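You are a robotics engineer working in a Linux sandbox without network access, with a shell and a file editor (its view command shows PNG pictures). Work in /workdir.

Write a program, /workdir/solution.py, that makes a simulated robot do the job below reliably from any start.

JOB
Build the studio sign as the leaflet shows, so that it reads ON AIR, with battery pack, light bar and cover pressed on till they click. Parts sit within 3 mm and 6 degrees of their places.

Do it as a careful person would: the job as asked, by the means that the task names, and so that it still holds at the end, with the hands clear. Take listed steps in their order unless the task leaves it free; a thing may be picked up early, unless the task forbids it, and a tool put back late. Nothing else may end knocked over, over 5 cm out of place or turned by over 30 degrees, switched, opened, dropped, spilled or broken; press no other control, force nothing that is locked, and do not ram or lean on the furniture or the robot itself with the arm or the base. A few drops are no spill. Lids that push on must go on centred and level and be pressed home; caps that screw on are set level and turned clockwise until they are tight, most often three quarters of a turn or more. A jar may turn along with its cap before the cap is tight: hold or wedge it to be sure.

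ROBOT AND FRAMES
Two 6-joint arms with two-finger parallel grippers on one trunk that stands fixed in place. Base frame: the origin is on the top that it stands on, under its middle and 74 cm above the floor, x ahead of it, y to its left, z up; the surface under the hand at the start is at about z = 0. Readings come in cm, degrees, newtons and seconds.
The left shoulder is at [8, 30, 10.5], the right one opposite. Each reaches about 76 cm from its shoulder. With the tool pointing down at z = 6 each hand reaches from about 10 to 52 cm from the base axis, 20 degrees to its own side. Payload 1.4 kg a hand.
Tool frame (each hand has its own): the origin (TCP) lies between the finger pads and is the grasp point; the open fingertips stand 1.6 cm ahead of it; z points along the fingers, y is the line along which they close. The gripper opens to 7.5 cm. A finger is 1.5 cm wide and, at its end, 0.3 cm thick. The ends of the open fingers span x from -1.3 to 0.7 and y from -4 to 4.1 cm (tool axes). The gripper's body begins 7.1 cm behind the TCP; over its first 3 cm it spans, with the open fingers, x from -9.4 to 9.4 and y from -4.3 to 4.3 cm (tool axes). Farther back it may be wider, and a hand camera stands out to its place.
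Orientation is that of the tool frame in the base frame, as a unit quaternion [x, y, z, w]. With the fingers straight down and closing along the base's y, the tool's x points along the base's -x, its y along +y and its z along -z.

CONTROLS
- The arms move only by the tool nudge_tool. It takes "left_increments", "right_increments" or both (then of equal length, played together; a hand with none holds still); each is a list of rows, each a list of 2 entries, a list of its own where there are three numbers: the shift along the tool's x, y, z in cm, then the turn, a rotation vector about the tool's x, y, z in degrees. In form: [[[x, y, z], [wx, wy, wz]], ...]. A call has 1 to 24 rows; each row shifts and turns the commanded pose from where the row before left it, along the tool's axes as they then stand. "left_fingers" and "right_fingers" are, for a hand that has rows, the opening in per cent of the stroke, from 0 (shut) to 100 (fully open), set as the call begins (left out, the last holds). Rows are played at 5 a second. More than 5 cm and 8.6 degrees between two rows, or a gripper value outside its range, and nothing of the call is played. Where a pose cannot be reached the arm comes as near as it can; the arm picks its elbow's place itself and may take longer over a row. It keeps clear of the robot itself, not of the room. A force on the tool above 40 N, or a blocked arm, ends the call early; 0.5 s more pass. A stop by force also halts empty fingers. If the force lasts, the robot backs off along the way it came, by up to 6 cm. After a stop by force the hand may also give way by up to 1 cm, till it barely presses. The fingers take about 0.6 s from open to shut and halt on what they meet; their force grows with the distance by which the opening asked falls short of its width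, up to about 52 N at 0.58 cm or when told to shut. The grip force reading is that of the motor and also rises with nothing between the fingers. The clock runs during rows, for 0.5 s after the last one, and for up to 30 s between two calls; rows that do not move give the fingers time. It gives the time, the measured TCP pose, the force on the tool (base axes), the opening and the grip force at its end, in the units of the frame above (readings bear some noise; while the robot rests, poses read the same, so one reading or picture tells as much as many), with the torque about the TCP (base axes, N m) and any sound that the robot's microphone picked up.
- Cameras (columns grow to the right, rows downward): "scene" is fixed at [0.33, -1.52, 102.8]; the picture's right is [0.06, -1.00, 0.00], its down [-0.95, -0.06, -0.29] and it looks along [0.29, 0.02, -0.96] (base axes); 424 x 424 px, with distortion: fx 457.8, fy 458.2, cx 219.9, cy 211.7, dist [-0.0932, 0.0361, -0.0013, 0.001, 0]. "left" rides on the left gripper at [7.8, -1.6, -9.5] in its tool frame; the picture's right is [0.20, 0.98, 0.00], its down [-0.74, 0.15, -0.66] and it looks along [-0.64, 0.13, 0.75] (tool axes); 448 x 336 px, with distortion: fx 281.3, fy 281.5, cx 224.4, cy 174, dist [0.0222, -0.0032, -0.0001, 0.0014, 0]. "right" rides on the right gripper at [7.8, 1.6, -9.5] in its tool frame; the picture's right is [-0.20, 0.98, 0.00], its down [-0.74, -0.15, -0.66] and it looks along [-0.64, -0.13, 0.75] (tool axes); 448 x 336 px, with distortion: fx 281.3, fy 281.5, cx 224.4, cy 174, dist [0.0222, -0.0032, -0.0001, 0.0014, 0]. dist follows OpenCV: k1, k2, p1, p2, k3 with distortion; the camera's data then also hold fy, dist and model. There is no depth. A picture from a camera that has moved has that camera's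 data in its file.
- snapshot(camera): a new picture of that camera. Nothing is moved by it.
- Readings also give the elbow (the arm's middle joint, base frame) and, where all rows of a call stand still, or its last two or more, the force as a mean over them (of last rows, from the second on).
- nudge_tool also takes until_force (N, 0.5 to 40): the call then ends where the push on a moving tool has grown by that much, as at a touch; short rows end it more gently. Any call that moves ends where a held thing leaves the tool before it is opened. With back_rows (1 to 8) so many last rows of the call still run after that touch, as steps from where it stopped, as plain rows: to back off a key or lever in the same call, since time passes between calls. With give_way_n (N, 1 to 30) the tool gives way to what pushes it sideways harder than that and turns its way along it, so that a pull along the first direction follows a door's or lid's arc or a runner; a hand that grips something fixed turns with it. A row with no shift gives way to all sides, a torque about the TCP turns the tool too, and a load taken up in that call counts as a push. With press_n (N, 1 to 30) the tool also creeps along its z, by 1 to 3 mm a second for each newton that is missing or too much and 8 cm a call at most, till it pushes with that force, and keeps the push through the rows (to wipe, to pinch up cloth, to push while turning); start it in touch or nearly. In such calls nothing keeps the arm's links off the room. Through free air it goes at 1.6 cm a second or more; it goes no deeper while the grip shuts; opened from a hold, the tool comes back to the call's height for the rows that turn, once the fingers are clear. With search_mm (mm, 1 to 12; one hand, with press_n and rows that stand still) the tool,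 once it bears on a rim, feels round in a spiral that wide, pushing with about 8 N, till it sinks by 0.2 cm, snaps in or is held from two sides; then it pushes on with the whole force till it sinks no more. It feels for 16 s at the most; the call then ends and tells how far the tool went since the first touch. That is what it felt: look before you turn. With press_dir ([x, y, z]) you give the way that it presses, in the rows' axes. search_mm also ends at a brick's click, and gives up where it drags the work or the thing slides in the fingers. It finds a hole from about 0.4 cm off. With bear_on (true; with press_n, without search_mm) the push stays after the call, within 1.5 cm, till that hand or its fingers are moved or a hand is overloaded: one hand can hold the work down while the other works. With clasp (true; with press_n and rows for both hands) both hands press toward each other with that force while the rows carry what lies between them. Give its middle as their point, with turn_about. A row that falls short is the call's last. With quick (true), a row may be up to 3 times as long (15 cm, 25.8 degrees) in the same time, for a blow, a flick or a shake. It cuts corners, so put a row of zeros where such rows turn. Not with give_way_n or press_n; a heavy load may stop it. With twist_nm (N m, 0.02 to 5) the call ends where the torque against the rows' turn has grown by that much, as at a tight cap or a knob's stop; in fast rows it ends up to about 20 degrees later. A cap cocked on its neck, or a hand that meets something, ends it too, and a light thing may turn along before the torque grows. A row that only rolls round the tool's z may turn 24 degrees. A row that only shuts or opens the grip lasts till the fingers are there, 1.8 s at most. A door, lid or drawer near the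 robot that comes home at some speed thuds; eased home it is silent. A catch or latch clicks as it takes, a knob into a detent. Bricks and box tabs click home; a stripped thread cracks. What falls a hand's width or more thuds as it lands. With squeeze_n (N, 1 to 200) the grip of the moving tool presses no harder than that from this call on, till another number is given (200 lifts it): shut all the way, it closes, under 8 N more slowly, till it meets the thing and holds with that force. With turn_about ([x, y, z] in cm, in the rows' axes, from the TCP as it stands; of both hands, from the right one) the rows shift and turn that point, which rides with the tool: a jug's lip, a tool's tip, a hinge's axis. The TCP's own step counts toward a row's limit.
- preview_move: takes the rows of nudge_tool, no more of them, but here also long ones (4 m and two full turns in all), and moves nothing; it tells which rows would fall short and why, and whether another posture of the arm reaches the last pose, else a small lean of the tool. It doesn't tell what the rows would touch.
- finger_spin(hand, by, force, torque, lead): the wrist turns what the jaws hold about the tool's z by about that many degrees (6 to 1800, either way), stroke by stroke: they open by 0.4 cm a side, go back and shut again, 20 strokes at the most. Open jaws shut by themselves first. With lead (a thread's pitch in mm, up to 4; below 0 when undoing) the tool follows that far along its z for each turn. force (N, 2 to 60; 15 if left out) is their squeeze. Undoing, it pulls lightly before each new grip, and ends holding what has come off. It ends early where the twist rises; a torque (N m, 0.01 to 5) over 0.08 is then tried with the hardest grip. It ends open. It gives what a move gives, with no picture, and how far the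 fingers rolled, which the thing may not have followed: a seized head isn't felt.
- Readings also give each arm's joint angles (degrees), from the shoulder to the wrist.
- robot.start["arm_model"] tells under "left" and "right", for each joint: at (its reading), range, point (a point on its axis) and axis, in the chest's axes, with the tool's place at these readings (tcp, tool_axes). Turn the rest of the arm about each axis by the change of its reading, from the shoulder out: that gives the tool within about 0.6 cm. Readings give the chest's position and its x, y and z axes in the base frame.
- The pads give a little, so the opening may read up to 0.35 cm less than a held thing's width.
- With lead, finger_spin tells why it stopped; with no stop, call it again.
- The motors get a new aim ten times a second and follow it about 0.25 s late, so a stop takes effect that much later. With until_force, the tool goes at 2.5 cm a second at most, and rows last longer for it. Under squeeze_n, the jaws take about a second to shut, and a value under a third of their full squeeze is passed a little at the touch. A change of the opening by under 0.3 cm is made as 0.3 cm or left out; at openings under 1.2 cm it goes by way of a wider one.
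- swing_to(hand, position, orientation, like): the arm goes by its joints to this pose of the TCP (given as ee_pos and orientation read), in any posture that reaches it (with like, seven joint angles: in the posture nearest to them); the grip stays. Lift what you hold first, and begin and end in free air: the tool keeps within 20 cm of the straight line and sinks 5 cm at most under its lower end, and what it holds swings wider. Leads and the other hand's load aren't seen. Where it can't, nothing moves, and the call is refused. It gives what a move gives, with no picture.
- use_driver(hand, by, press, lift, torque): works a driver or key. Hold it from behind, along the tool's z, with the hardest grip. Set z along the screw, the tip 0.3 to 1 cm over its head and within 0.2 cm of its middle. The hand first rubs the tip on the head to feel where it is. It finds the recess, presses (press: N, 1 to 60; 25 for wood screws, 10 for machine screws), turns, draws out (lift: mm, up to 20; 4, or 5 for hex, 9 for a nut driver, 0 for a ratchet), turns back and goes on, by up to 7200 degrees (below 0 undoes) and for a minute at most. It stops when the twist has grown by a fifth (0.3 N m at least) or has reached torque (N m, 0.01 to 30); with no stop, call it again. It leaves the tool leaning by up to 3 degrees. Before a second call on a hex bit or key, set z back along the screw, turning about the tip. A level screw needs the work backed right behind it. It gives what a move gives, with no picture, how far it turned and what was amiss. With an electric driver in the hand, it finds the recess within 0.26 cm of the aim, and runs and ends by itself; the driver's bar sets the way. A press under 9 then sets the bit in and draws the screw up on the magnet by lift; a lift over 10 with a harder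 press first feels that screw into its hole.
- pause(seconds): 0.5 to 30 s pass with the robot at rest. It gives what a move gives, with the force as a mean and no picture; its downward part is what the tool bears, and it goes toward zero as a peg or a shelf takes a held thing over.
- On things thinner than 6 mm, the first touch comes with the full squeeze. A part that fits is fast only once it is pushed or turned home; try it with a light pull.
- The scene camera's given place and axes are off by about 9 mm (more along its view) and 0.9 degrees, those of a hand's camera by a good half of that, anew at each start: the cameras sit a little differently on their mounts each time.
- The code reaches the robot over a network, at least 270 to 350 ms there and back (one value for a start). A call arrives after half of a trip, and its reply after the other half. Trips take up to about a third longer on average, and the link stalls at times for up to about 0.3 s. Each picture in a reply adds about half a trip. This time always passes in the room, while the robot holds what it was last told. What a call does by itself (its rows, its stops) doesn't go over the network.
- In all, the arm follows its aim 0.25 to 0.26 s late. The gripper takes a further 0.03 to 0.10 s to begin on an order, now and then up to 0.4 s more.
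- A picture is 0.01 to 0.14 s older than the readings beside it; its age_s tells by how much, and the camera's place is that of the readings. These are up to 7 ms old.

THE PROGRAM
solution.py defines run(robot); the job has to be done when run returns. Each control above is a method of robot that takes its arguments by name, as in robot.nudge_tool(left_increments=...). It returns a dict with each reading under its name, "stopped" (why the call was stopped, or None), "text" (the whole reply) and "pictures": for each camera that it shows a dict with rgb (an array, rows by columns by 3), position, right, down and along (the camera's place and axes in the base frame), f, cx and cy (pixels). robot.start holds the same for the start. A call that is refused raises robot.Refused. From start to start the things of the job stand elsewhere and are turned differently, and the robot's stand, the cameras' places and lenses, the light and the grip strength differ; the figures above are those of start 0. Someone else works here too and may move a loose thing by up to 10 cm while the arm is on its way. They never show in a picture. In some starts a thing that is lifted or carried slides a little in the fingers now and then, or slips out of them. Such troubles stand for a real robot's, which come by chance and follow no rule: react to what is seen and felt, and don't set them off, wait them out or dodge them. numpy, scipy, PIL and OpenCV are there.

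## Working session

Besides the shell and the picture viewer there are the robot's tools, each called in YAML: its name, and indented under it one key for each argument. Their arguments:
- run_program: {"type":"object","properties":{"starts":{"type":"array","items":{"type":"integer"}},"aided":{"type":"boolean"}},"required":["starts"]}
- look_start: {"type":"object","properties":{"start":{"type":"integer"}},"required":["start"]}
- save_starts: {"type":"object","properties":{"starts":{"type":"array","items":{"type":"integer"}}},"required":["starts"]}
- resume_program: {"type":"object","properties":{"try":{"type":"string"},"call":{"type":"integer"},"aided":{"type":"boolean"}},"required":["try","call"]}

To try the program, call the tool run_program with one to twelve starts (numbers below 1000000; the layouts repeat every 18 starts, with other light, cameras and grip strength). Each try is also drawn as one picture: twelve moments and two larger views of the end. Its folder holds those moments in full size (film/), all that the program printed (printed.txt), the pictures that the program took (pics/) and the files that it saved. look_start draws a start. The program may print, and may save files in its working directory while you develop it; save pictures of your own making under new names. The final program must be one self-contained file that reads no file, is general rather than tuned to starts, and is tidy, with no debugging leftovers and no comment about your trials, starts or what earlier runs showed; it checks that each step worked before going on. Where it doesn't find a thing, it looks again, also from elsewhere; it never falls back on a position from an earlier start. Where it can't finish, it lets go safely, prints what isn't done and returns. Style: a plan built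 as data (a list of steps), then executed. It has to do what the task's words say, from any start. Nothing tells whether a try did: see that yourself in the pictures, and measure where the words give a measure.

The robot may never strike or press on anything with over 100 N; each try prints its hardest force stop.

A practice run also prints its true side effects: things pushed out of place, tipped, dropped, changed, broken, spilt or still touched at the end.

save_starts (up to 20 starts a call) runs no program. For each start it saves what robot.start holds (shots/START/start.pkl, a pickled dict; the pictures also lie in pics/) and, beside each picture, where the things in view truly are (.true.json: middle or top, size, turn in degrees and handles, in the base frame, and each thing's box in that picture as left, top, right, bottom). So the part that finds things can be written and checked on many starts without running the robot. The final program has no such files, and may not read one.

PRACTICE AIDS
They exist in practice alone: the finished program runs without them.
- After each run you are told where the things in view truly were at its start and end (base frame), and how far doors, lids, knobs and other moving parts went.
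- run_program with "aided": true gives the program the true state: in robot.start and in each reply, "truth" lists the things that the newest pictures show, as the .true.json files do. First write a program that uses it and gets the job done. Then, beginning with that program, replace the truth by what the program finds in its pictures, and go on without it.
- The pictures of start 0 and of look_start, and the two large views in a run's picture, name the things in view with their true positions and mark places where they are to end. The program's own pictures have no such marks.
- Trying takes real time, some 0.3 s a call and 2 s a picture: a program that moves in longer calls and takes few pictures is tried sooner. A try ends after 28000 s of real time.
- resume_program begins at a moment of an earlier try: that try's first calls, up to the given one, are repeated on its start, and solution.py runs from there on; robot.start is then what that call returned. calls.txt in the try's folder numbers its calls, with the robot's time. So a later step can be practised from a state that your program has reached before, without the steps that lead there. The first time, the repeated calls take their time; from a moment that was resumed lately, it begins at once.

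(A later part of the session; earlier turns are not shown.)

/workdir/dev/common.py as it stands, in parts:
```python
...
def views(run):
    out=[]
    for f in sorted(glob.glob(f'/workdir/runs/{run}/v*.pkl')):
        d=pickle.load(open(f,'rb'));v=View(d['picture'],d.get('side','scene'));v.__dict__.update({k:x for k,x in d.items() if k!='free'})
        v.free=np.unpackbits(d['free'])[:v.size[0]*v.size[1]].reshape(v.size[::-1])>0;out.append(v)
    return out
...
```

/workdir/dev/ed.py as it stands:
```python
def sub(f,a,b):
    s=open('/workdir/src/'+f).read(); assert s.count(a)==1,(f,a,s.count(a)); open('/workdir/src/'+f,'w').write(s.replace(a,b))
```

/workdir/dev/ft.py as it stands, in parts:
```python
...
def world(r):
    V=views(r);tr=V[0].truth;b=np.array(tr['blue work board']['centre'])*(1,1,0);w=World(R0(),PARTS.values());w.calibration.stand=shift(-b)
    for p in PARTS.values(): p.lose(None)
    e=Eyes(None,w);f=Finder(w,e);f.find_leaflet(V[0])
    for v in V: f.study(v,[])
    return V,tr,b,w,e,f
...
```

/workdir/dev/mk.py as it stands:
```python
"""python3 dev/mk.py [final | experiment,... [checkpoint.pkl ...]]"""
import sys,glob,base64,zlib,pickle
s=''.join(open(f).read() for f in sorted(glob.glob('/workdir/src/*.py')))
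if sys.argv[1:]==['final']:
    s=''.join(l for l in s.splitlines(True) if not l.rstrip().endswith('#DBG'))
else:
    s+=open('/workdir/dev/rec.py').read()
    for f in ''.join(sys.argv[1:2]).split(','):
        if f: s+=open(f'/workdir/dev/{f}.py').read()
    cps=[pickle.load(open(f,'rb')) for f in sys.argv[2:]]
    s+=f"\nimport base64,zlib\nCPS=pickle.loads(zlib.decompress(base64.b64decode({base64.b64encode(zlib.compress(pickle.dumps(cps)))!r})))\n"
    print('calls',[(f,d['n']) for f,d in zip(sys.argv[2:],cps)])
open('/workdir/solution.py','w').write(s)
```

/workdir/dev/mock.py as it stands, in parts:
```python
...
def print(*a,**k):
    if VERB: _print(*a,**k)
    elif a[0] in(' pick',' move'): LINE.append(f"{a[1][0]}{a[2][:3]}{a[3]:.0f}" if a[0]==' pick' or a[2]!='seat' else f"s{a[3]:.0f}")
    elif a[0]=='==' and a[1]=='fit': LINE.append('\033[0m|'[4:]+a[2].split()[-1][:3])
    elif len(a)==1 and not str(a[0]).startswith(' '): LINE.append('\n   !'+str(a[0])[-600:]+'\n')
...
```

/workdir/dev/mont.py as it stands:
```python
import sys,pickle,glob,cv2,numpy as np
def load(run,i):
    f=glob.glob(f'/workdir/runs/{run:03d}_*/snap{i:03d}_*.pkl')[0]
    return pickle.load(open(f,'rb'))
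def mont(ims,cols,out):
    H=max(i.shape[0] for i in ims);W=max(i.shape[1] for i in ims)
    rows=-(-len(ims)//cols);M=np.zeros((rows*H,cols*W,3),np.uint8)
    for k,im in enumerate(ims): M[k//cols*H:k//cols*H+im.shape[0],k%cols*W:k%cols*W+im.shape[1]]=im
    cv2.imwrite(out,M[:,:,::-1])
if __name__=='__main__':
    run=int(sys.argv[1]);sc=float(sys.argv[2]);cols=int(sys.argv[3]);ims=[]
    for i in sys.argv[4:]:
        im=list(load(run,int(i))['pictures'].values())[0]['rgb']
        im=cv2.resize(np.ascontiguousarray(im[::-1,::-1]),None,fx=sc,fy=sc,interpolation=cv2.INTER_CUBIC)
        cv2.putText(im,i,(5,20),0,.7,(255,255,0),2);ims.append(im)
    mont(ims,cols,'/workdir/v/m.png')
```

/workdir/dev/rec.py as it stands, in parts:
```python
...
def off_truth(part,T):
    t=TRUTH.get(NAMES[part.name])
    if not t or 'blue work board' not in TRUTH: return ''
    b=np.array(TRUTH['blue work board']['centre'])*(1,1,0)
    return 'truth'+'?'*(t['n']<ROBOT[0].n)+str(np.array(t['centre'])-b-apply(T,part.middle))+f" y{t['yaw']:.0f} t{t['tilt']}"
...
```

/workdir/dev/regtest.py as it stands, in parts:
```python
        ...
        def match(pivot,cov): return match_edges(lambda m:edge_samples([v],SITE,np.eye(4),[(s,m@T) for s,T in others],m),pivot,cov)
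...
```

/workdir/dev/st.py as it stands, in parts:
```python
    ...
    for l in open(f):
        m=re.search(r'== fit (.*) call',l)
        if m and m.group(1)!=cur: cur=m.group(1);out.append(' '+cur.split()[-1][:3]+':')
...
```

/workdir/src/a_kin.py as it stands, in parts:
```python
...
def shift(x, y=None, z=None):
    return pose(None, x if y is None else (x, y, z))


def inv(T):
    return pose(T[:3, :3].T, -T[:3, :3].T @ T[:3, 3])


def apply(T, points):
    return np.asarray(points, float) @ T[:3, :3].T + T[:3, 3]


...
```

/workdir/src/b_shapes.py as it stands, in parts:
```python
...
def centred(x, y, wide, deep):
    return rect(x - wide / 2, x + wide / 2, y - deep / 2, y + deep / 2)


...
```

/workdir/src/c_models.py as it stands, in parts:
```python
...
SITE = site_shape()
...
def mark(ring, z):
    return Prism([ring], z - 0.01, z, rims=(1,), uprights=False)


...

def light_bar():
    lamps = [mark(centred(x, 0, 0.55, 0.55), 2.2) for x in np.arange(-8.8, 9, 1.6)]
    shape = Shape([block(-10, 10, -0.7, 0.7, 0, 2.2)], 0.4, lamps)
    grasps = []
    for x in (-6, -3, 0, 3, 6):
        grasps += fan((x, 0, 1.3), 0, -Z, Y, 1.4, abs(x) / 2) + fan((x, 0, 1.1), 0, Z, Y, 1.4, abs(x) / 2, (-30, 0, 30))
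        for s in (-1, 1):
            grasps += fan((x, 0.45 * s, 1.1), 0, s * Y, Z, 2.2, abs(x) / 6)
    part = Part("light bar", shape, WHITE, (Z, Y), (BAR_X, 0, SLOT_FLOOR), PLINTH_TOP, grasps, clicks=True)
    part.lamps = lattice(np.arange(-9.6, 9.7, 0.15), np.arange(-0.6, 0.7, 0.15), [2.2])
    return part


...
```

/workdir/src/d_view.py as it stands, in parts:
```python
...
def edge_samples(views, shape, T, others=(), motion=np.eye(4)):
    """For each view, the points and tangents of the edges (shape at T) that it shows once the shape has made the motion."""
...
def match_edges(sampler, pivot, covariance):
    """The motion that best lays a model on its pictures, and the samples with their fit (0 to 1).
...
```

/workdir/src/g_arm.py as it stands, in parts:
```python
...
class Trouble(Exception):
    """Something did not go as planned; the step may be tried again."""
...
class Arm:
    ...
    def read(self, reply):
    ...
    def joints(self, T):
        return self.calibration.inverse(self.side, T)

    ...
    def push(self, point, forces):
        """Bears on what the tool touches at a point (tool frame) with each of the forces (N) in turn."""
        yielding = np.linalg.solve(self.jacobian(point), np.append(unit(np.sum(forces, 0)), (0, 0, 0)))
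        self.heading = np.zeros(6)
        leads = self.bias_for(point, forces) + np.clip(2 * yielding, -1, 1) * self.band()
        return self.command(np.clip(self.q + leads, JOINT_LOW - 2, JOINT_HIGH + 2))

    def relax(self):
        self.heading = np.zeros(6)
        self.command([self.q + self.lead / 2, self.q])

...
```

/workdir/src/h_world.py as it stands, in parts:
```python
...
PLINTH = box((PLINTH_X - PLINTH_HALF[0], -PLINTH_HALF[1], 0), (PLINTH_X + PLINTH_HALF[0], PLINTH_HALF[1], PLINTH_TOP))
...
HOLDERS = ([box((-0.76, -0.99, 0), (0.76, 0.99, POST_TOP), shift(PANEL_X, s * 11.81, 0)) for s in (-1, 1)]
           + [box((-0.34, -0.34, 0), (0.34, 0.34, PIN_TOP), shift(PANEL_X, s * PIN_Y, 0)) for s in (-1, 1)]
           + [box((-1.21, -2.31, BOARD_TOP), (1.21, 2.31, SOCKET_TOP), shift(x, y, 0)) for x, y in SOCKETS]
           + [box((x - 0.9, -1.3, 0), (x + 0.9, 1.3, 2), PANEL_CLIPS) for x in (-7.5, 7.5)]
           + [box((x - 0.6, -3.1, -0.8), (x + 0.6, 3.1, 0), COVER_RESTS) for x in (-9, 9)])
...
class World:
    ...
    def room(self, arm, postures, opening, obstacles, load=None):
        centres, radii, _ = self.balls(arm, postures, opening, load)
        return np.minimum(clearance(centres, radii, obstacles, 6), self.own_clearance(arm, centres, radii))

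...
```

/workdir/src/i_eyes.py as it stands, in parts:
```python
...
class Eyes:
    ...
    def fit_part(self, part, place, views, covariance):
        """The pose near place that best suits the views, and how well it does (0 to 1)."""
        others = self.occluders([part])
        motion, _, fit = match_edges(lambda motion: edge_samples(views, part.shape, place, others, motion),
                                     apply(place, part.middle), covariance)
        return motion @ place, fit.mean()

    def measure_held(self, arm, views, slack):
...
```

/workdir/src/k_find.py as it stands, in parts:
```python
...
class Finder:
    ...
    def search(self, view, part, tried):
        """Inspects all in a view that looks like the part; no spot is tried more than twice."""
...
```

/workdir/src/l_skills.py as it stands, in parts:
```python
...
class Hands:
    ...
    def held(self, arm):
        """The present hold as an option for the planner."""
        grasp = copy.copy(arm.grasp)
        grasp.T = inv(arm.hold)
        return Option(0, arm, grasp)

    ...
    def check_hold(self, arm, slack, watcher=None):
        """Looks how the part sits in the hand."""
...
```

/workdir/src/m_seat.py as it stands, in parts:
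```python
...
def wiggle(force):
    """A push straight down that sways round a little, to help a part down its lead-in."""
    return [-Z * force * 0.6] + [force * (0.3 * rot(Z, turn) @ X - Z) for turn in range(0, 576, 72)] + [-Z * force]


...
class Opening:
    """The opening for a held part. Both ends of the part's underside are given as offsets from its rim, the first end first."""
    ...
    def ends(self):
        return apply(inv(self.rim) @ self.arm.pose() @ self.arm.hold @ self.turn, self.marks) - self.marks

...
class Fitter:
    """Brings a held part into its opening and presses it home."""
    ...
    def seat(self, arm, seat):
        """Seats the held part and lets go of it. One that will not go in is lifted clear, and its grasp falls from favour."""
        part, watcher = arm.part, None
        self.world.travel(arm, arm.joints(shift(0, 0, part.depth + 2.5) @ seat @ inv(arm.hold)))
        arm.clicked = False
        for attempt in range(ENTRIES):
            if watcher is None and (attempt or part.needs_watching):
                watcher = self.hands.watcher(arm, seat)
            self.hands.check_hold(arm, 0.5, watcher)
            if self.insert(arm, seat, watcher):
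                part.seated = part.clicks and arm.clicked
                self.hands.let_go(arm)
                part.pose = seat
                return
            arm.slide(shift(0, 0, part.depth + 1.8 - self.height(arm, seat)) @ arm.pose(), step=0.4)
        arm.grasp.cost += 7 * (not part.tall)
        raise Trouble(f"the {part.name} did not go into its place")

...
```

```bash
cd /workdir && grep -v -E "inspect|glow" runs/035_start119/log.txt | cut -c6-130
```

```text
== fit light bar call 96 t 235.6 cpu 1
 move right seat 6.1 [-0.26  0.   -0.97] 235.6
  seat at call 96
  hold 0.76 fit 0.74 [ 0.44 -0.05 -0.71  0.2   0.91 -0.31] truth[-0.04 -0.   -0.07] y-90 t2
  hold 0.78 fit 0.79 [-0.01 -0.01  0.01  0.22 -0.19 -0.1 ] truth[ 0.03 -0.03 -0.02] y-90 t4
     hover [-0.32  0.06  0.59 -0.26  0.06  2.11]
     touch [-0.36  0.06  0.12 -0.3   0.01  1.6 ]
     rub 0 [-0.4  -0.02 -0.39 -0.33  0.05  1.26] w 0.40 F 3.0 [0. 0. 0. 0. 0. 0.]
     rub 0 [-0.38 -0.05 -0.89 -0.28 -0.29  1.06] w 0.55 F 3.6 [0.02 0.15 0.   0.02 0.   0.  ]
     hover [ 0.01 -0.09 -0.77  0.07 -0.15  0.77]
     touch [ 0.07 -0.12 -0.72  0.09 -0.23  0.18]
     rub 1 [ 0.11 -0.09 -0.66  0.13 -0.18  0.07] w 0.40 F 2.1 [0. 0. 0. 0. 0. 0.]
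     rub 1 [ 0.16 -0.13 -0.63  0.17 -0.01  0.03] w 0.51 F 2.1 [0.   0.   0.   0.   0.11 0.  ]
     rub 1 [ 0.13 -0.07 -0.62  0.15 -0.26  0.08] w 0.55 F 2.1 [0.   0.   0.   0.   0.06 0.  ]
     rub 1 [ 0.12 -0.2  -0.64  0.14  0.03 -0.01] w 0.69 F 2.1 [0.  0.  0.  0.  0.2 0. ]
     rub 1 [ 0.12 -0.07 -0.63  0.13 -0.28  0.06] w 0.77 F 2.1 [0.   0.   0.   0.   0.11 0.  ]
     rub 1 [ 0.17 -0.23 -0.62  0.19  0.09 -0.01] w 0.93 F 2.1 [0.   0.   0.   0.   0.27 0.  ]
     rub 1 [ 0.15 -0.07 -0.63  0.16 -0.37  0.07] w 1.02 F 2.1 [0.   0.   0.   0.   0.18 0.  ]
     rub 1 [ 0.17 -0.29 -0.62  0.18  0.15 -0.03] w 1.20 F 2.1 [0.   0.   0.   0.   0.36 0.  ]
     rub 1 [ 0.16 -0.09 -0.62  0.17 -0.46  0.01] w 1.29 F 2.1 [0.   0.   0.   0.   0.26 0.  ]
  entered False 273.9 truth[-0.09 -0.1   0.8 ] y-90 t3
  hold 0.79 0.81 fit 0.65 [ 0.06  0.03 -0.08  0.13  0.57  0.4 ] truth[ 0.02 -0.02 -0.02] y-89 t4
  hold 0.77 0.82 fit 0.66 [ 0.    0.02  0.   -0.43  0.07  0.11] truth[ 0.05 -0.01 -0.01] y-90 t5
     hover [-0.26 -0.09  0.42 -0.21 -0.11  1.86]
     touch [-0.32 -0.23  0.02 -0.27 -0.19  1.52]
     rub 0 [-0.42 -0.23 -0.03 -0.36 -0.25  1.47] w 0.40 F 3.0 [0. 0. 0. 0. 0. 0.]
     rub 0 [-0.24 -0.02 -0.42 -0.17 -0.43  1.16] w 0.54 F 3.6 [0.03 0.14 0.   0.03 0.   0.  ]
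     rub 0 [-0.28 -0.18 -0.96 -0.2   0.17  0.83] w 0.60 F 4.2 [-0.02  0.08  0.   -0.02  0.    0.  ]
     hover [-0.02 -0.19 -0.89  0.05 -0.05  0.76]
     touch [ 0.03 -0.16 -0.73  0.05 -0.1   0.24]
     rub 1 [ 0.07 -0.17 -0.68  0.09 -0.1   0.11] w 0.40 F 2.1 [0. 0. 0. 0. 0. 0.]
     rub 1 [ 0.11 -0.18 -0.61  0.12  0.1   0.12] w 0.38 F 2.1 [ 0.    0.    0.    0.   -0.02  0.  ]
     rub 1 [ 0.09 -0.09 -0.6   0.1  -0.1   0.11] w 0.57 F 2.1 [ 0.   0.   0.   0.  -0.2  0. ]
     rub 1 [ 0.11 -0.2  -0.59  0.13  0.01  0.06] w 0.65 F 2.1 [ 0.    0.    0.    0.   -0.13  0.  ]
     rub 1 [ 0.1  -0.06 -0.59  0.11 -0.18  0.13] w 0.85 F 2.1 [ 0.    0.    0.    0.   -0.32  0.  ]
     rub 1 [ 0.14 -0.21 -0.6   0.16  0.05  0.03] w 0.96 F 2.1 [ 0.    0.    0.    0.   -0.21  0.  ]
     rub 1 [ 0.1  -0.05 -0.59  0.12 -0.31  0.13] w 1.15 F 2.1 [ 0.   0.   0.   0.  -0.4  0. ]
     rub 1 [ 0.14 -0.28 -0.57  0.16  0.12  0.02] w 1.27 F 2.1 [ 0.    0.    0.    0.   -0.27  0.  ]
     rub 1 [ 0.1  -0.01 -0.58  0.12 -0.44  0.1 ] w 1.30 F 2.1 [ 0.    0.    0.    0.   -0.44  0.  ]
  entered False 318.9 truth[ 0.02 -0.1   0.7 ] y-90 t3
  hold 0.79 0.81 fit 0.67 [-0.02  0.02  0.02  0.36 -1.83  0.02] truth[ 0.05 -0.07 -0.09] y-89 t2
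  hold 0.79 0.81 fit 0.66 [ 0.02 -0.    0.06 -0.33  0.63  0.13] truth[ 0.04  0.   -0.06] y-90 t5
     hover [-0.32 -0.    0.45 -0.27 -0.01  1.95]
     touch [-0.33 -0.01 -0.1  -0.28 -0.03  1.39]
     rub 0 [-0.4  -0.04 -0.5  -0.35 -0.03  0.99] w 0.40 F 3.0 [0. 0. 0. 0. 0. 0.]
     rub 0 [-0.33  0.   -0.88 -0.23 -0.17  1.17] w 0.52 F 3.6 [0.03 0.12 0.   0.03 0.   0.  ]
     hover [-0.04 -0.03 -0.88  0.03 -0.14  0.78]
     touch [ 0.01 -0.08 -0.71  0.03 -0.09  0.26]
     rub 1 [ 0.04 -0.07 -0.66  0.06 -0.07  0.13] w 0.40 F 2.1 [0. 0. 0. 0. 0. 0.]
     rub 1 [ 0.12 -0.12 -0.61  0.13  0.12  0.05] w 0.47 F 2.1 [0.   0.   0.   0.   0.07 0.  ]
     rub 1 [ 0.07 -0.06 -0.62  0.08 -0.1   0.07] w 0.56 F 2.1 [ 0.    0.    0.    0.   -0.03  0.  ]
     rub 1 [ 0.08 -0.16 -0.61  0.1   0.14  0.02] w 0.67 F 2.1 [0.   0.   0.   0.   0.08 0.  ]
     rub 1 [ 0.11 -0.07 -0.62  0.12 -0.16  0.07] w 0.78 F 2.1 [ 0.    0.    0.    0.   -0.04  0.  ]
     rub 1 [ 0.12 -0.24 -0.61  0.14  0.19  0.  ] w 0.92 F 2.1 [0.   0.   0.   0.   0.09 0.  ]
     rub 1 [ 0.12 -0.05 -0.62  0.13 -0.26  0.07] w 1.04 F 2.1 [ 0.    0.    0.    0.   -0.03  0.  ]
     rub 1 [ 0.15 -0.25 -0.62  0.17  0.26 -0.02] w 1.18 F 2.1 [0.   0.   0.   0.   0.12 0.  ]
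     rub 1 [ 0.12 -0.05 -0.6   0.13 -0.31  0.01] w 1.30 F 2.1 [ 0.    0.    0.    0.   -0.02  0.  ]
  entered False 357.3 truth[ 0.02 -0.1   0.7 ] y-90 t3
  hold 0.81 0.81 fit 0.62 [ 0.03 -0.01 -0.01  0.34  0.    0.06] truth[-0.01 -0.05 -0.05] y-89 t3
  hold 0.80 0.81 fit 0.67 [ 0.01  0.   -0.07  0.26 -0.57 -0.22] truth[-0.03 -0.07 -0.12] y-90 t5
     hover [-0.41  0.04  0.61 -0.35 -0.02  2.08]
     touch [-0.3  -0.04 -0.1  -0.26 -0.14  1.22]
     rub 0 [-0.38 -0.03 -0.47 -0.33 -0.03  0.98] w 0.40 F 3.0 [0. 0. 0. 0. 0. 0.]
     rub 0 [-0.41 -0.05 -0.82 -0.32 -0.24  1.07] w 0.55 F 3.6 [0.01 0.15 0.   0.01 0.   0.  ]
     hover [-0.11 -0.03 -0.81 -0.05 -0.16  0.81]
     touch [-0.01 -0.01 -0.64  0.01 -0.06  0.28]
     rub 1 [ 0.02 -0.01 -0.59  0.04 -0.06  0.15] w 0.40 F 2.1 [0. 0. 0. 0. 0. 0.]
     rub 1 [ 0.06 -0.08 -0.5   0.07  0.15  0.18] w 0.42 F 2.1 [0.   0.   0.   0.   0.02 0.  ]
     rub 1 [ 0.07 -0.07 -0.52  0.08 -0.18  0.19] w 0.51 F 2.1 [ 0.    0.    0.    0.   -0.06  0.  ]
     rub 1 [ 0.08 -0.15 -0.53  0.09  0.12  0.14] w 0.60 F 2.1 [0.   0.   0.   0.   0.02 0.  ]
     rub 1 [ 0.13 -0.06 -0.51  0.14 -0.2   0.2 ] w 0.72 F 2.1 [ 0.   0.   0.   0.  -0.1  0. ]
     rub 1 [ 0.14 -0.22 -0.51  0.15  0.17  0.15] w 0.84 F 2.1 [0.   0.   0.   0.   0.02 0.  ]
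     rub 1 [ 0.08 -0.08 -0.52  0.09 -0.28  0.18] w 0.97 F 2.1 [ 0.    0.    0.    0.   -0.12  0.  ]
     rub 1 [ 0.13 -0.24 -0.52  0.14  0.24  0.1 ] w 1.10 F 2.1 [0.   0.   0.   0.   0.01 0.  ]
     rub 1 [ 0.11 -0.03 -0.51  0.13 -0.35  0.19] w 1.25 F 2.1 [ 0.    0.    0.    0.   -0.14  0.  ]
  entered False 395.0 truth[-0.09 -0.1   0.8 ] y-89 t4
  hold 0.81 0.81 fit 0.65 [-0.02  0.    0.09 -0.31  0.45  0.21] truth[-0.02 -0.1  -0.04] y-89 t3
  hold 0.77 0.81 fit 0.66 [ 0.01  0.   -0.   -0.32  0.06  0.02] truth[ 0.05 -0.11 -0.03] y-89 t4
     hover [-0.45  0.01  0.6  -0.4   0.1   2.09]
     touch [-0.35 -0.02 -0.07 -0.3   0.06  1.39]
     rub 0 [-0.33 -0.04 -0.36 -0.27  0.06  1.1 ] w 0.40 F 3.0 [0. 0. 0. 0. 0. 0.]
     rub 0 [-0.32 -0.04 -0.84 -0.24 -0.2   0.96] w 0.55 F 3.6 [-0.01  0.15  0.   -0.01  0.    0.  ]
     hover [-0.01 -0.1  -0.78  0.05 -0.03  0.73]
     touch [ 0.03 -0.08 -0.7   0.05 -0.05  0.11]
     rub 1 [ 0.08 -0.06 -0.66  0.09 -0.05  0.  ] w 0.40 F 2.1 [0. 0. 0. 0. 0. 0.]
     rub 1 [ 0.09 -0.18 -0.6   0.1   0.15  0.02] w 0.43 F 2.1 [0.   0.   0.   0.   0.03 0.  ]
     rub 1 [ 0.09 -0.09 -0.61  0.1  -0.11  0.06] w 0.54 F 2.1 [ 0.    0.    0.    0.   -0.08  0.  ]
     rub 1 [ 0.1  -0.19 -0.59  0.11  0.17  0.02] w 0.62 F 2.1 [ 0.    0.    0.    0.   -0.01  0.  ]
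     rub 1 [ 0.13 -0.09 -0.61  0.15 -0.16  0.06] w 0.76 F 2.1 [ 0.    0.    0.    0.   -0.16  0.  ]
     rub 1 [ 0.16 -0.23 -0.59  0.18  0.2   0.01] w 0.86 F 2.1 [ 0.    0.    0.    0.   -0.05  0.  ]
     rub 1 [ 0.13 -0.08 -0.62  0.15 -0.24  0.05] w 1.01 F 2.1 [ 0.    0.    0.    0.   -0.21  0.  ]
     rub 1 [ 0.15 -0.28 -0.6   0.17  0.24 -0.02] w 1.15 F 2.1 [ 0.    0.    0.    0.   -0.07  0.  ]
     rub 1 [ 0.13 -0.05 -0.62  0.14 -0.33  0.04] w 1.30 F 2.1 [ 0.    0.    0.    0.   -0.23  0.  ]
  entered False 432.8 truth[ 0.02 -0.1   0.7 ] y-89 t3
fit light bar: the light bar did not go into its place
Not done: fit light bar, fit letter O, fit letter N, fit letter R, fit letter I, fit letter A, fit red panel, fit cover, park
end call 213 t 435.0 cpu 8
```

```bash
cd /workdir && cat > dev/rep2.py <<'E'

ENTRIES=3
_enter=Fitter.enter
def _enter2(self,arm,seat,watcher):
    r=_enter(self,arm,seat,watcher)
    if not r:
        o=LAST[0]
        self.hands.check_hold(arm,0.2,watcher);print('  seen',o.ends().ravel(),off_truth(arm.part,seat))
        for f in ((3,0,-3),(5,0,-3),(3,0,-6)):
            arm.push(arm.hold[:3,3],[o.rim[:3,:3]@f]*3);print('  shove',f,o.ends().ravel())
        for force in (5,10):
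            arm.push(arm.hold[:3,3],wiggle(force));print('  wiggle',force,o.ends().ravel())
        arm.relax()
        self.hands.check_hold(arm,0.2,watcher);print('  seen',o.ends().ravel(),off_truth(arm.part,seat))
    return r
Fitter.enter=_enter2
LAST=[None];_rub=Opening.rub
def _rub2(self,*a,**k): LAST[0]=self;return _rub(self,*a,**k)
Opening.rub=_rub2
E
python3 dev/mk.py rep,rep2 runs/031_start119/cp_0096.pkl
```

```text
calls [('runs/031_start119/cp_0096.pkl', 96)]
```

resume_program:
  try: "031_start119"
  call: 96
  aided: true

```text
start 119: the program ran to its end; ended at 401 s after 98 calls; force stops 0; side effects: sign bar is still touched; picture: runs/036_start119/film.png
truly, at the start (base frame, cm): o-shaped letter middle [28.6, -6.1, 3.5], turned -147.0 degrees; n-shaped letter middle [49.8, 9.7, 3.5], turned 9.0 degrees; a-shaped letter middle [39.9, 2.3, 3.5], turned 45.0 degrees; i-shaped letter middle [49.7, 4.3, 3.5], turned -128.0 degrees; r-shaped letter middle [13.1, 5.4, 2.9], turned -36.0 degrees; red panel middle [35.5, -42.3, 4.9], turned 0.0 degrees; light bar middle [40.4, -27.9, 1.3], turned -101.0 degrees; battery pack middle [46.3, -24.7, 2.0], turned -81.0 degrees; sign cover middle [35.5, -53.5, 1.9], turned 0.0 degrees; headphone amp middle [48.0, 31.5, 3.7], turned -90.0 degrees; blue lead middle [33.4, 29.5, 0.3]; blue work board middle [35.5, -24.0, 1.3], turned -90.0 degrees; sign plinth middle [29.1, -24.0, 6.1], turned -90.0 degrees; field recorder middle [48.0, 18.5, 3.1], turned -90.0 degrees; purple lead middle [25.5, 29.5, 0.3]; blue plug middle [35.6, 44.5, 0.7], turned 0.0 degrees
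truly, at the end (base frame, cm): o-shaped letter middle [28.6, -6.1, 3.5], turned -147.0 degrees; n-shaped letter middle [49.8, 9.7, 3.5], turned 9.0 degrees; a-shaped letter middle [39.9, 2.3, 3.5], turned 46.0 degrees; i-shaped letter middle [49.7, 4.3, 3.5], turned -128.0 degrees; r-shaped letter middle [13.1, 5.4, 2.9], turned -36.0 degrees; red panel middle [35.5, -42.3, 4.9], turned 0.0 degrees; light bar middle [28.7, -24.1, 5.7], turned -89.0 degrees; battery pack middle [32.1, -24.1, 3.6], turned -90.0 degrees; sign cover middle [35.5, -53.5, 1.9], turned 0.0 degrees; sign plinth middle [29.2, -24.1, 6.1], turned -90.0 degrees; blue work board middle [35.5, -24.0, 1.3], turned -90.0 degrees; studio sign leaflet middle [61.0, -24.0, 13.3], turned -90.0 degrees; field recorder middle [48.0, 18.5, 3.1], turned -90.0 degrees; purple t-shirt middle [36.3, -71.2, 4.4], its own corners (two of the hem, then the upper outer ends) [[35.5, -61.8, 0.3], [38.1, -72.2, 0.2], [23.4, -63.1, 1.2], [42.2, -64.3, 0.1]], the middle of its top edge [33.1, -82.2, 0.5], 12% lying open; purple lead middle [25.5, 29.5, 0.3]
fit light bar: the light bar did not go into its place
Not done: fit light bar, fit letter O, fit letter N, fit letter R, fit letter I, fit letter A, fit red panel, fit cover, park left arm, park right arm
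```

```bash
cd /workdir && grep -v -E "inspect|glow" runs/036_start119/log.txt | grep -B1 -A0 -E "seen|shove|wiggle|entered|hold" | cut -c1-130
```

```text
v-01   seat at call 96
v000   hold 0.76 fit 0.77 [ 0.48 -0.02 -0.77 -0.13  1.18 -0.15] truth[-0.03 -0.07 -0.12] y-90 t2
v001   hold 0.77 fit 0.79 [-0.04 -0.03  0.06  0.54 -0.38 -0.22] truth[ 0.02  0.01 -0.02] y-90 t4
--
v001      rub 1 [ 0.17 -0.06 -0.62  0.19 -0.44  0.06] w 1.30 F 2.1 [0.   0.   0.   0.   0.22 0.  ]
v002   hold 0.78 fit 0.82 [ 0.07  0.05 -0.08 -0.14  0.32  0.57] truth[-0.03 -0.09 -0.03] y-89 t4
v002   seen [-0.05  0.04 -0.62 -0.02 -0.09  0.28] truth[-0.09 -0.1   0.8 ] y-89 t4
v002   shove (3, 0, -3) [ 0.05 -0.03 -0.64  0.07 -0.08  0.26]
v002   shove (5, 0, -3) [ 0.12 -0.03 -0.64  0.14 -0.08  0.26]
v002   shove (3, 0, -6) [ 0.12 -0.04 -0.65  0.14 -0.09  0.25]
v002   wiggle 5 [ 0.09 -0.05 -0.67  0.12 -0.1   0.26]
v002   wiggle 10 [ 0.1  -0.07 -0.69  0.12 -0.12  0.24]
v003   hold 0.80 fit 0.82 [ 0.   -0.   -0.   -0.09  0.   -0.02] truth[-0.03 -0.08 -0.05] y-89 t4
v003   seen [-0.05  0.03 -0.65 -0.02 -0.07  0.36] truth[-0.09 -0.1   0.8 ] y-89 t4
v003   entered False 286.4 truth[-0.09 -0.1   0.8 ] y-89 t4
v005   hold 0.78 0.81 fit 0.62 [-0.06 -0.    0.07 -0.16  0.13 -0.12] truth[-0.01  0.01 -0.02] y-89 t4
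v007   hold 0.78 0.81 fit 0.69 [ 0.03 -0.02 -0.02  0.56 -0.11 -0.09] truth[-0.02 -0.01 -0.04] y-90 t4
--
v007      rub 1 [ 0.13 -0.05 -0.58  0.14 -0.39  0.04] w 1.30 F 2.1 [0.   0.   0.   0.   0.05 0.  ]
v009   hold 0.77 0.76 fit 0.70 [-0.06  0.03  0.09 -0.77 -0.14  0.58] truth[-0.02  0.05  0.02] y-90 t3
v009   seen [ 0.11  0.04 -0.64  0.12 -0.08  0.  ] truth[-0.09 -0.1   0.7 ] y-90 t3
v009   shove (3, 0, -3) [ 0.22 -0.   -0.65  0.23 -0.07 -0.05]
v009   shove (5, 0, -3) [ 0.28 -0.   -0.64  0.28 -0.05 -0.07]
v009   shove (3, 0, -6) [ 0.28 -0.03 -0.65  0.29 -0.07 -0.09]
v009   wiggle 5 [ 0.28 -0.04 -0.66  0.29 -0.08 -0.1 ]
v009   wiggle 10 [ 0.29 -0.07 -0.68  0.3  -0.11 -0.13]
v011   hold 0.76 0.76 fit 0.67 [ 0.01 -0.   -0.01 -0.01 -0.05 -0.04] truth[-0.02  0.05  0.02] y-89 t3
v011   seen [ 0.11  0.03 -0.63  0.12 -0.07 -0.  ] truth[-0.09 -0.1   0.7 ] y-89 t3
v011   entered False 343.9 truth[-0.09 -0.1   0.7 ] y-89 t3
v013   hold 0.78 0.81 fit 0.61 [ 0.07 -0.   -0.1   0.61  0.2  -0.3 ] truth[ 0.01 -0.05 -0.01] y-89 t3
v015   hold 0.78 0.80 fit 0.68 [-0.   -0.02  0.01  0.29 -0.   -0.06] truth[ 0.03 -0.06 -0.03] y-90 t4
--
v015      rub 1 [ 0.11 -0.04 -0.58  0.12 -0.37  0.05] w 1.29 F 2.1 [ 0.    0.    0.    0.   -0.12  0.  ]
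v017   hold 0.78 0.77 fit 0.68 [-0.04  0.03  0.08 -0.64 -0.26  0.47] truth[0.08 0.01 0.01] y-89 t3
v017   seen [ 0.08  0.05 -0.61  0.09 -0.08 -0.02] truth[ 0.02 -0.1   0.7 ] y-89 t3
v017   shove (3, 0, -3) [ 0.16 -0.01 -0.64  0.17 -0.1  -0.1 ]
v017   shove (5, 0, -3) [ 0.23 -0.01 -0.61  0.24 -0.07 -0.12]
v017   shove (3, 0, -6) [ 0.24 -0.01 -0.61  0.24 -0.07 -0.13]
v017   wiggle 5 [ 0.2  -0.03 -0.63  0.2  -0.06 -0.14]
v017   wiggle 10 [ 0.2  -0.08 -0.66  0.21 -0.11 -0.18]
v019   hold 0.75 0.76 fit 0.70 [ 0.02 -0.   -0.01 -0.16  0.03 -0.08] truth[0.07 0.   0.02] y-89 t3
v019   seen [ 0.07  0.04 -0.59  0.08 -0.06 -0.05] truth[ 0.02 -0.1   0.7 ] y-89 t3
v019   entered False 397.2 truth[ 0.02 -0.1   0.7 ] y-89 t3
```

```bash
cd /workdir && cat dev/sv.py; python3 dev/sv.py 036_start119 2 2 10 11
```

```text
exec(open("/workdir/dev/common.py").read())
PARTS={p.name:p for p in [battery_pack(),light_bar(),*map(letter,"ONRIA"),red_panel(),sign_cover()]}
V=views(sys.argv[1]);sc=float(sys.argv[2]);cols=int(sys.argv[3]);ims=[]
for i in sys.argv[4:]:
    v=V[int(i)];it=[(SITE,np.eye(4))]+[(PARTS[n].shape,T) for n,T in {**getattr(v,'parts',{}),**getattr(v,'held',{})}.items()]
    im=overlay(v,it,sc);cv2.putText(im,f"{i} {getattr(v,'side','')} c{getattr(v,'call',0)} {v.fit:.2f}",(4,18),0,.6,(0,255,255),2);ims.append(im)
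mont(ims,cols,'/workdir/v/m.png')
```

View /workdir/v/m.png

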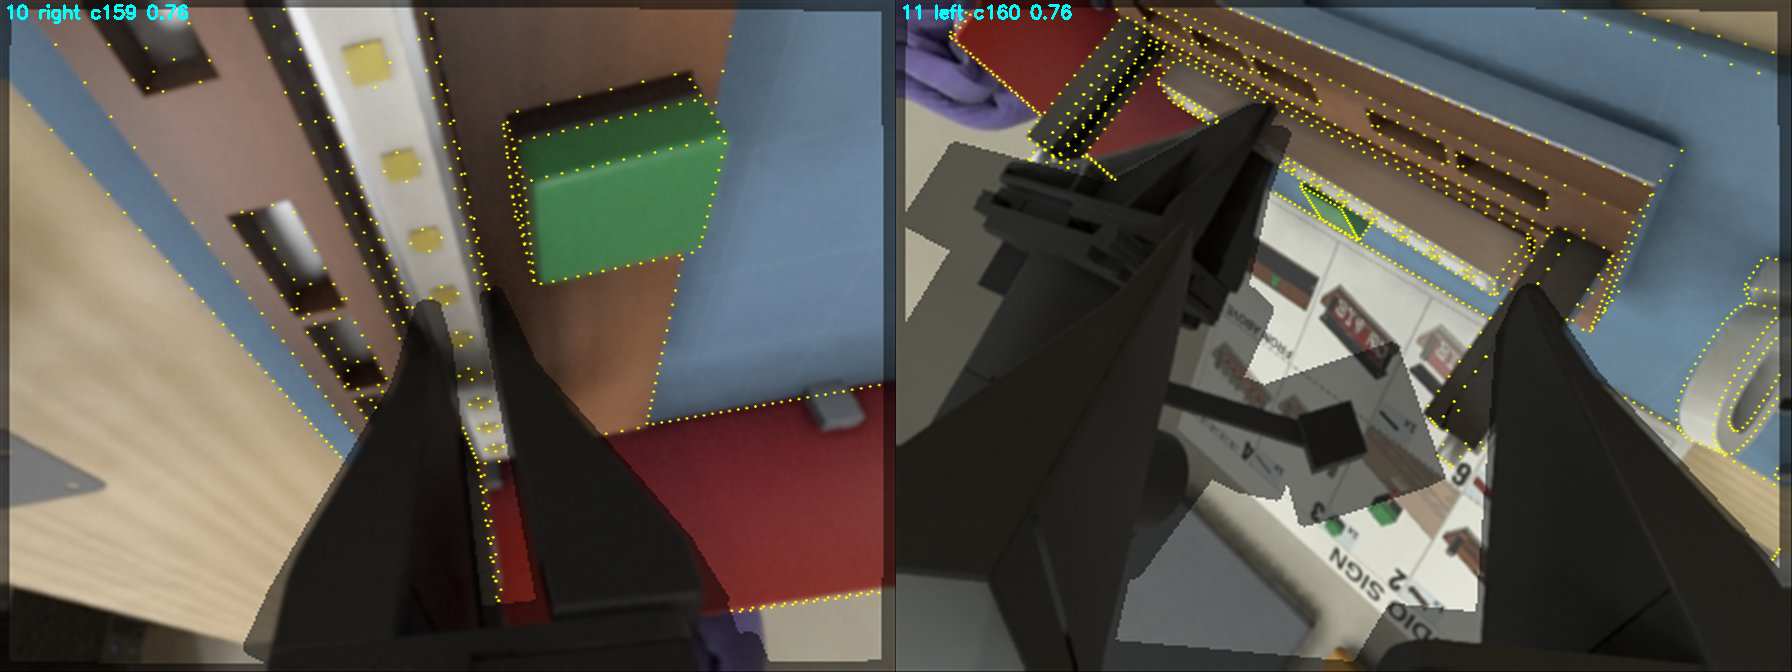

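```bash
cd /workdir && sed -i 's/for f in ((3,0,-3),(5,0,-3),(3,0,-6)):/for f in ((0,3,-1.5),(0,5,-3),(0,-3,-1.5),(0,-5,-3),(-3,0,-2),(3,0,-2),(0,0,-4)):/; s/for force in (5,10):/for force in (15,):/' dev/rep2.py && sed -i 's/^ENTRIES=3/ENTRIES=2/' dev/rep2.py && python3 dev/mk.py rep,rep2 runs/031_start119/cp_0096.pkl
```

```text
calls [('runs/031_start119/cp_0096.pkl', 96)]
```

resume_program:
  try: "031_start119"
  call: 96
  aided: true

```text
start 119: the program ran to its end; ended at 357 s after 71 calls; force stops 0; side effects: sign bar is still touched; picture: runs/037_start119/film.png
truly, at the start (base frame, cm): o-shaped letter middle [28.6, -6.1, 3.5], turned -147.0 degrees; n-shaped letter middle [49.8, 9.7, 3.5], turned 9.0 degrees; a-shaped letter middle [39.9, 2.3, 3.5], turned 45.0 degrees; i-shaped letter middle [49.7, 4.3, 3.5], turned -128.0 degrees; r-shaped letter middle [13.1, 5.4, 2.9], turned -36.0 degrees; red panel middle [35.5, -42.3, 4.9], turned 0.0 degrees; light bar middle [40.4, -27.9, 1.3], turned -101.0 degrees; battery pack middle [46.3, -24.7, 2.0], turned -81.0 degrees; sign cover middle [35.5, -53.5, 1.9], turned 0.0 degrees; headphone amp middle [48.0, 31.5, 3.7], turned -90.0 degrees; blue lead middle [33.4, 29.5, 0.3]; blue work board middle [35.5, -24.0, 1.3], turned -90.0 degrees; sign plinth middle [29.1, -24.0, 6.1], turned -90.0 degrees; field recorder middle [48.0, 18.5, 3.1], turned -90.0 degrees; purple lead middle [25.5, 29.5, 0.3]; blue plug middle [35.6, 44.5, 0.7], turned 0.0 degrees
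truly, at the end (base frame, cm): o-shaped letter middle [28.6, -6.1, 3.5], turned -147.0 degrees; n-shaped letter middle [49.8, 9.7, 3.5], turned 9.0 degrees; a-shaped letter middle [39.9, 2.3, 3.5], turned 46.0 degrees; i-shaped letter middle [49.7, 4.3, 3.5], turned -128.0 degrees; r-shaped letter middle [13.1, 5.4, 2.9], turned -36.0 degrees; red panel middle [35.5, -42.3, 4.9], turned 0.0 degrees; light bar middle [28.7, -24.1, 5.7], turned -90.0 degrees; battery pack middle [32.1, -24.0, 3.6], turned -90.0 degrees; sign cover middle [35.5, -53.5, 1.9], turned 0.0 degrees; sign plinth middle [29.2, -24.0, 6.1], turned -90.0 degrees; blue work board middle [35.5, -24.0, 1.3], turned -90.0 degrees; studio sign leaflet middle [61.0, -24.0, 13.3], turned -90.0 degrees; field recorder middle [48.0, 18.5, 3.1], turned -90.0 degrees; purple t-shirt middle [36.3, -71.2, 4.4], its own corners (two of the hem, then the upper outer ends) [[35.5, -61.8, 0.3], [38.1, -72.2, 0.2], [23.4, -63.1, 1.2], [42.2, -64.3, 0.1]], the middle of its top edge [33.1, -82.2, 0.5], 12% lying open; purple lead middle [25.5, 29.5, 0.3]
fit light bar: the light bar did not go into its place
Not done: fit light bar, fit letter O, fit letter N, fit letter R, fit letter I, fit letter A, fit red panel, fit cover, park left arm, park right arm
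```

```bash
cd /workdir && grep -v -E "inspect|glow" runs/037_start119/log.txt | grep -E "seen|shove|wiggle|entered" | cut -c1-130
```

```text
v002   seen [-0.01  0.04 -0.6   0.   -0.08  0.17] truth[ 0.02 -0.1   0.7 ] y-90 t3
v002   shove (0, 3, -1.5) [-0.    0.09 -0.6   0.01  0.05  0.17]
v002   shove (0, 5, -3) [ 0.07  0.17 -0.59  0.09  0.3   0.18]
v002   shove (0, -3, -1.5) [ 0.11 -0.19 -0.6   0.12 -0.16  0.16]
v002   shove (0, -5, -3) [ 0.12 -0.3  -0.6   0.14 -0.3   0.15]
v002   shove (-3, 0, -2) [-0.07 -0.11 -0.67 -0.05 -0.1   0.24]
v002   shove (3, 0, -2) [ 0.09 -0.07 -0.61  0.1  -0.06  0.2 ]
v002   shove (0, 0, -4) [ 0.09 -0.07 -0.61  0.1  -0.06  0.19]
v002   wiggle 15 [ 0.09 -0.1  -0.66  0.11 -0.09  0.15]
v003   seen [-0.04 -0.01 -0.61 -0.02 -0.05  0.27] truth[-0.09 -0.1   0.7 ] y-90 t3
v003   entered False 290.9 truth[-0.09 -0.1   0.7 ] y-90 t3
v009   seen [ 0.08  0.04 -0.65  0.09 -0.09  0.04] truth[-0.09 -0.1   0.7 ] y-89 t3
v009   shove (0, 3, -1.5) [ 0.08  0.16 -0.62  0.1   0.12  0.07]
v009   shove (0, 5, -3) [ 0.11  0.22 -0.61  0.12  0.35  0.08]
v009   shove (0, -3, -1.5) [ 0.16 -0.24 -0.62  0.17 -0.14  0.04]
v009   shove (0, -5, -3) [ 0.17 -0.33 -0.63  0.19 -0.26  0.03]
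v009   shove (-3, 0, -2) [ 0.03 -0.1  -0.68  0.04 -0.02  0.11]
v009   shove (3, 0, -2) [ 0.15 -0.1  -0.65  0.16  0.02  0.06]
v009   shove (0, 0, -4) [ 0.15 -0.1  -0.65  0.16  0.02  0.06]
v009   wiggle 15 [ 0.16 -0.17 -0.71  0.17 -0.05 -0.01]
v011   seen [ 0.09 -0.01 -0.65  0.1  -0.05  0.04] truth[-0.09 -0.1   0.7 ] y-90 t3
v011   entered False 352.8 truth[-0.09 -0.1   0.7 ] y-90 t3
```

```bash
cd /workdir && cat dev/common.py | head -40; cat > /tmp/alias.py <<'E'
exec(open('/workdir/dev/common.py').read())
import glob,re
bar=light_bar()
for d in sorted(glob.glob('/workdir/runs/031_*')):
    run=d.split('/')[-1];V=None;cur=None
    for l in open(d+'/log.txt'):
        m=re.search(r'== fit (.*) call',l)
        if m: cur=m.group(1)
        if cur=='light bar' and re.match(r'v\d+ +(hold|hand-over)',l):
            V=V or views(run);i=int(l[1:4]);two=bool(re.search(r'hold [\d.]+ [\d.]+ fit',l))
            vs=[V[i-1],V[i]] if two else [V[i]]
            v=V[i];T=v.held['light bar'];t=v.truth['light bar'];b=np.array(v.truth['blue work board']['centre'])*(1,1,0)
            T=shift(np.array(t['centre'])-b-apply(T,bar.middle))@T
            out=[]
            for k in (-1,0,1):
                P=T@shift(1.6*k,0,0)
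                mo,s,fit=match_edges(lambda mo:edge_samples(vs,bar.shape,P,[(SITE,np.eye(4))],mo),apply(P,bar.middle),np.diag([.15,.15,.15,1,1,1])**2)
                out.append(f'{fit.mean():.3f}/{len(fit)}')
            sys.stdout.write(f'{run[-3:]} {l[:15]} {two} {out}\n')
E
export OMP_NUM_THREADS=1 OPENBLAS_NUM_THREADS=1; timeout 550 python3 /tmp/alias.py
```

```text
import sys,time;sys.path.insert(0,'/workdir/dev')
from mont import *
import os
for f in sorted(os.listdir('/workdir/src')):
    if f[0] in os.environ.get('MODS','abcdefghijklmnopqrstuvwxyz'): exec(open(f'/workdir/src/{f}').read())
from scipy.optimize import least_squares
np.set_printoptions(precision=2,suppress=True,linewidth=200)
def overlay(v,items,s=2,box=None,col=(255,255,0),g=1.3):
    im=(255*np.clip(v.rgb/255,0,1)**(1/g)).astype(np.uint8);im[~v.free]//=2
    x0,y0,x1,y1=box or (0,0,*v.size)
    im=cv2.warpAffine(im,np.array([[s,0,-s*x0],[0,s,-s*y0]],float),(int((x1-x0)*s),int((y1-y0)*s)),flags=cv2.INTER_CUBIC)
    for k,(sh,T) in enumerate(items):
        i=visible_edges(v,sh,T,[o for j,o in enumerate(items) if j!=k])
        for p in v.project(apply(T,sh.points[i])): cv2.circle(im,tuple(np.rint((p-(x0,y0))*s*4).astype(int)),3 if s<3 else 5,col,-1,cv2.LINE_AA,2)
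    return im
def views(run):
    out=[]
    for f in sorted(glob.glob(f'/workdir/runs/{run}/v*.pkl')):
        d=pickle.load(open(f,'rb'));v=View(d['picture'],d.get('side','scene'));v.__dict__.update({k:x for k,x in d.items() if k!='free'})
        v.free=np.unpackbits(d['free'])[:v.size[0]*v.size[1]].reshape(v.size[::-1])>0;out.append(v)
    return out
RUNS=sorted(os.path.basename(d) for d in glob.glob('/workdir/runs/010*'))
108 v031   hold 0.8 False ['0.565/49', '0.730/58', '0.571/59']
108 v032   hand-ove False ['0.494/33', '0.771/35', '0.585/47']
108 v033   hand-ove False ['0.631/28', '0.727/47', '0.566/59']
108 v034   hold 0.8 False ['0.745/79', '0.754/87', '0.696/95']
108 v035   hold 0.8 False ['0.798/78', '0.793/87', '0.723/94']
109 v033   hold 0.8 False ['0.803/93', '0.868/85', '0.862/77']
109 v034   hold 0.8 False ['0.808/93', '0.877/85', '0.868/77']
110 v030   hold 0.7 False ['0.509/32', '0.656/37', '0.581/40']
110 v031   hand-ove False ['0.591/111', '0.649/94', '0.614/83']
110 v032   hold 0.9 False ['0.840/93', '0.878/89', '0.874/82']
110 v033   hold 0.9 False ['0.848/93', '0.882/89', '0.889/83']
110 v034   hold 0.9 False ['0.698/96', '0.679/86', '0.640/80']
110 v035   hold 0.9 False ['0.869/90', '0.909/85', '0.907/79']
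114 v029   hold 0.8 False ['0.651/71', '0.874/59', '0.676/49']
114 v030   hand-ove False ['0.669/124', '0.744/118', '0.792/95']
114 v031   hand-ove False ['0.586/167', '0.653/147', '0.653/134']
114 v032   hold 0.7 False ['0.771/108', '0.895/98', '0.893/95']
114 v033   hold 0.7 False ['0.775/107', '0.889/96', '0.879/93']
114 v035   hold 0.8 True ['0.592/302', '0.646/299', '0.668/261']
114 v037   hold 0.8 True ['0.600/298', '0.646/300', '0.655/266']
114 v039   hold 0.8 True ['0.615/298', '0.667/300', '0.667/265']
114 v041   hold 0.7 True ['0.582/299', '0.657/295', '0.652/260']
114 v043   hold 0.8 True ['0.666/228', '0.714/230', '0.720/205']
115 v026   hold 0.7 False ['0.714/77', '0.770/79', '0.718/72']
115 v027   hand-ove False ['0.635/143', '0.762/131', '0.779/118']
115 v028   hand-ove False ['0.674/164', '0.743/158', '0.780/141']
115 v029   hold 0.8 False ['0.765/108', '0.851/113', '0.820/112']
115 v030   hold 0.9 False ['0.712/42', '0.881/47', '0.778/49']
116 v026   hold 0.7 False ['0.854/62', '0.852/62', '0.852/62']
116 v027   hand-ove False ['0.614/147', '0.687/130', '0.699/118']
116 v028   hand-ove False ['0.599/148', '0.603/166', '0.677/119']
116 v029   hold 0.7 False ['0.692/104', '0.833/98', '0.830/94']
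116 v030   hold 0.7 False ['0.768/103', '0.907/99', '0.911/93']
116 v032   hold 0.8 True ['0.568/293', '0.642/288', '0.642/255']
116 v034   hold 0.8 True ['0.583/297', '0.662/297', '0.645/266']
116 v036   hold 0.8 True ['0.558/296', '0.615/303', '0.584/279']
116 v038   hold 0.7 True ['0.540/300', '0.616/286', '0.644/254']
116 v040   hold 0.8 True ['0.666/231', '0.729/230', '0.733/207']
117 v031   hold 0.8 False ['0.831/51', '0.858/55', '0.916/58']
117 v032   hand-ove False ['0.592/107', '0.678/95', '0.692/83']
117 v033   hand-ove False ['0.528/145', '0.592/129', '0.608/112']
117 v034   hand-ove False ['0.571/114', '0.644/99', '0.664/93']
117 v035   hold 0.8 False ['0.848/98', '0.887/93', '0.887/87']
117 v036   hold 0.8 False ['0.852/97', '0.894/92', '0.876/87']
117 v038   hold 0.8 True ['0.625/267', '0.734/262', '0.670/281']
117 v040   hold 0.8 True ['0.677/268', '0.728/258', '0.633/284']
117 v042   hold 0.8 True ['0.654/269', '0.757/253', '0.712/264']
117 v044   hold 0.8 True ['0.669/268', '0.771/254', '0.710/268']
117 v045   hold 0.7 False ['0.692/95', '0.864/75', '0.696/84']
117 v049   hold 0.8 False ['0.798/67', '0.888/72', '0.809/75']
117 v050   hold 0.8 False ['0.000/1', '0.633/21', '0.410/20']
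118 v023   hold 0.8 False ['0.759/52', '0.791/37', '0.679/40']
118 v024   hand-ove False ['0.797/62', '0.792/62', '0.796/62']
118 v025   hand-ove False ['0.651/60', '0.657/60', '0.656/60']
118 v026   hold 0.8 False ['0.854/78', '0.832/83', '0.792/88']
118 v027   hold 0.9 False ['0.892/76', '0.894/81', '0.860/86']
118 v028   hold 0.8 False ['0.876/76', '0.881/82', '0.852/87']
119 v025   hold 0.8 False ['0.578/31', '0.683/33', '0.533/38']
119 v026   hand-ove False ['0.543/117', '0.640/142', '0.559/126']
119 v027   hold 0.7 False ['0.800/98', '0.849/91', '0.844/83']
119 v028   hold 0.8 False ['0.765/98', '0.802/91', '0.785/83']
119 v030   hold 0.7 True ['0.568/272', '0.648/265', '0.652/230']
119 v032   hold 0.7 True ['0.613/283', '0.682/269', '0.677/238']
119 v034   hold 0.7 True ['0.570/276', '0.637/281', '0.608/247']
119 v036   hold 0.7 True ['0.596/288', '0.685/260', '0.678/236']
119 v037   hold 0.7 False ['0.661/99', '0.683/92', '0.675/84']
119 v039   hold 0.7 False ['0.819/90', '0.829/97', '0.785/104']
119 v040   hold 0.8 False ['0.822/90', '0.811/97', '0.787/104']
122 v027   hold 0.8 False ['0.764/38', '0.776/33', '0.614/29']
122 v028   hand-ove False ['0.610/106', '0.564/123', '0.510/138']
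122 v029   hand-ove False ['0.539/108', '0.559/123', '0.478/139']
122 v030   hold 0.8 False ['0.792/74', '0.802/77', '0.802/77']
122 v031   hold 0.8 False ['0.907/71', '0.905/73', '0.905/73']
123 v025   hold 0.8 False ['0.732/79', '0.759/74', '0.717/72']
123 v026   hand-ove False ['0.748/163', '0.821/146', '0.804/132']
123 v027   hand-ove False ['0.757/163', '0.818/145', '0.797/128']
123 v028   hold 0.8 False ['0.761/49', '0.890/53', '0.779/53']
123 v029   hold 0.8 False ['0.660/22', '0.876/24', '0.687/25']
```

```bash
cd /workdir && python3 - <<'E'
exec(open('/workdir/dev/ed.py').read())
sub('c_models.py','''def light_bar():
    lamps = [mark(centred(x, 0, 0.55, 0.55), 2.2) for x in np.arange(-8.8, 9, 1.6)]''','''LAMP_PITCH = 1.6


def light_bar():
    lamps = [mark(centred(x, 0, 0.55, 0.55), 2.2) for x in np.arange(-5.5, 6) * LAMP_PITCH]''')
sub('i_eyes.py','''        """The pose near place that best suits the views, and how well it does (0 to 1)."""
''','''        """The pose near place that best suits the views, and how well it does (0 to 1).

        A row of lamps looks much the same when it is a whole lamp further on, so the nearest such pose is taken.
        """
''')
sub('i_eyes.py','''        return motion @ place, fit.mean()
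''','''        lamps_off = 0 if part.lamps is None else round((inv(place) @ motion @ place)[0, 3] / LAMP_PITCH)
        return motion @ place @ shift(-lamps_off * LAMP_PITCH, 0, 0), fit.mean()
''')
sub('m_seat.py','''            self.hands.check_hold(arm, 0.5, watcher)
            if self.insert''','''            self.hands.check_hold(arm, 0.5, watcher)
            nearly_home = arm.joints(shift(0, 0, 0.3) @ seat @ inv(arm.hold))
            if self.world.room(arm, nearly_home[None], arm.opening, [PLINTH] + HOLDERS)[0] < 0:
                raise Trouble(f"the {part.name} sits too deep in the {arm.side} hand")
            if self.insert''')
E
python3 dev/mk.py rep runs/031_start115/cp_0333.pkl runs/031_start116/cp_0396.pkl runs/031_start119/cp_0392.pkl runs/031_start114/cp_0115.pkl runs/031_start116/cp_0113.pkl
```

```text
calls [('runs/031_start115/cp_0333.pkl', 333), ('runs/031_start116/cp_0396.pkl', 396), ('runs/031_start119/cp_0392.pkl', 392), ('runs/031_start114/cp_0115.pkl', 115), ('runs/031_start116/cp_0113.pkl', 113)]
```

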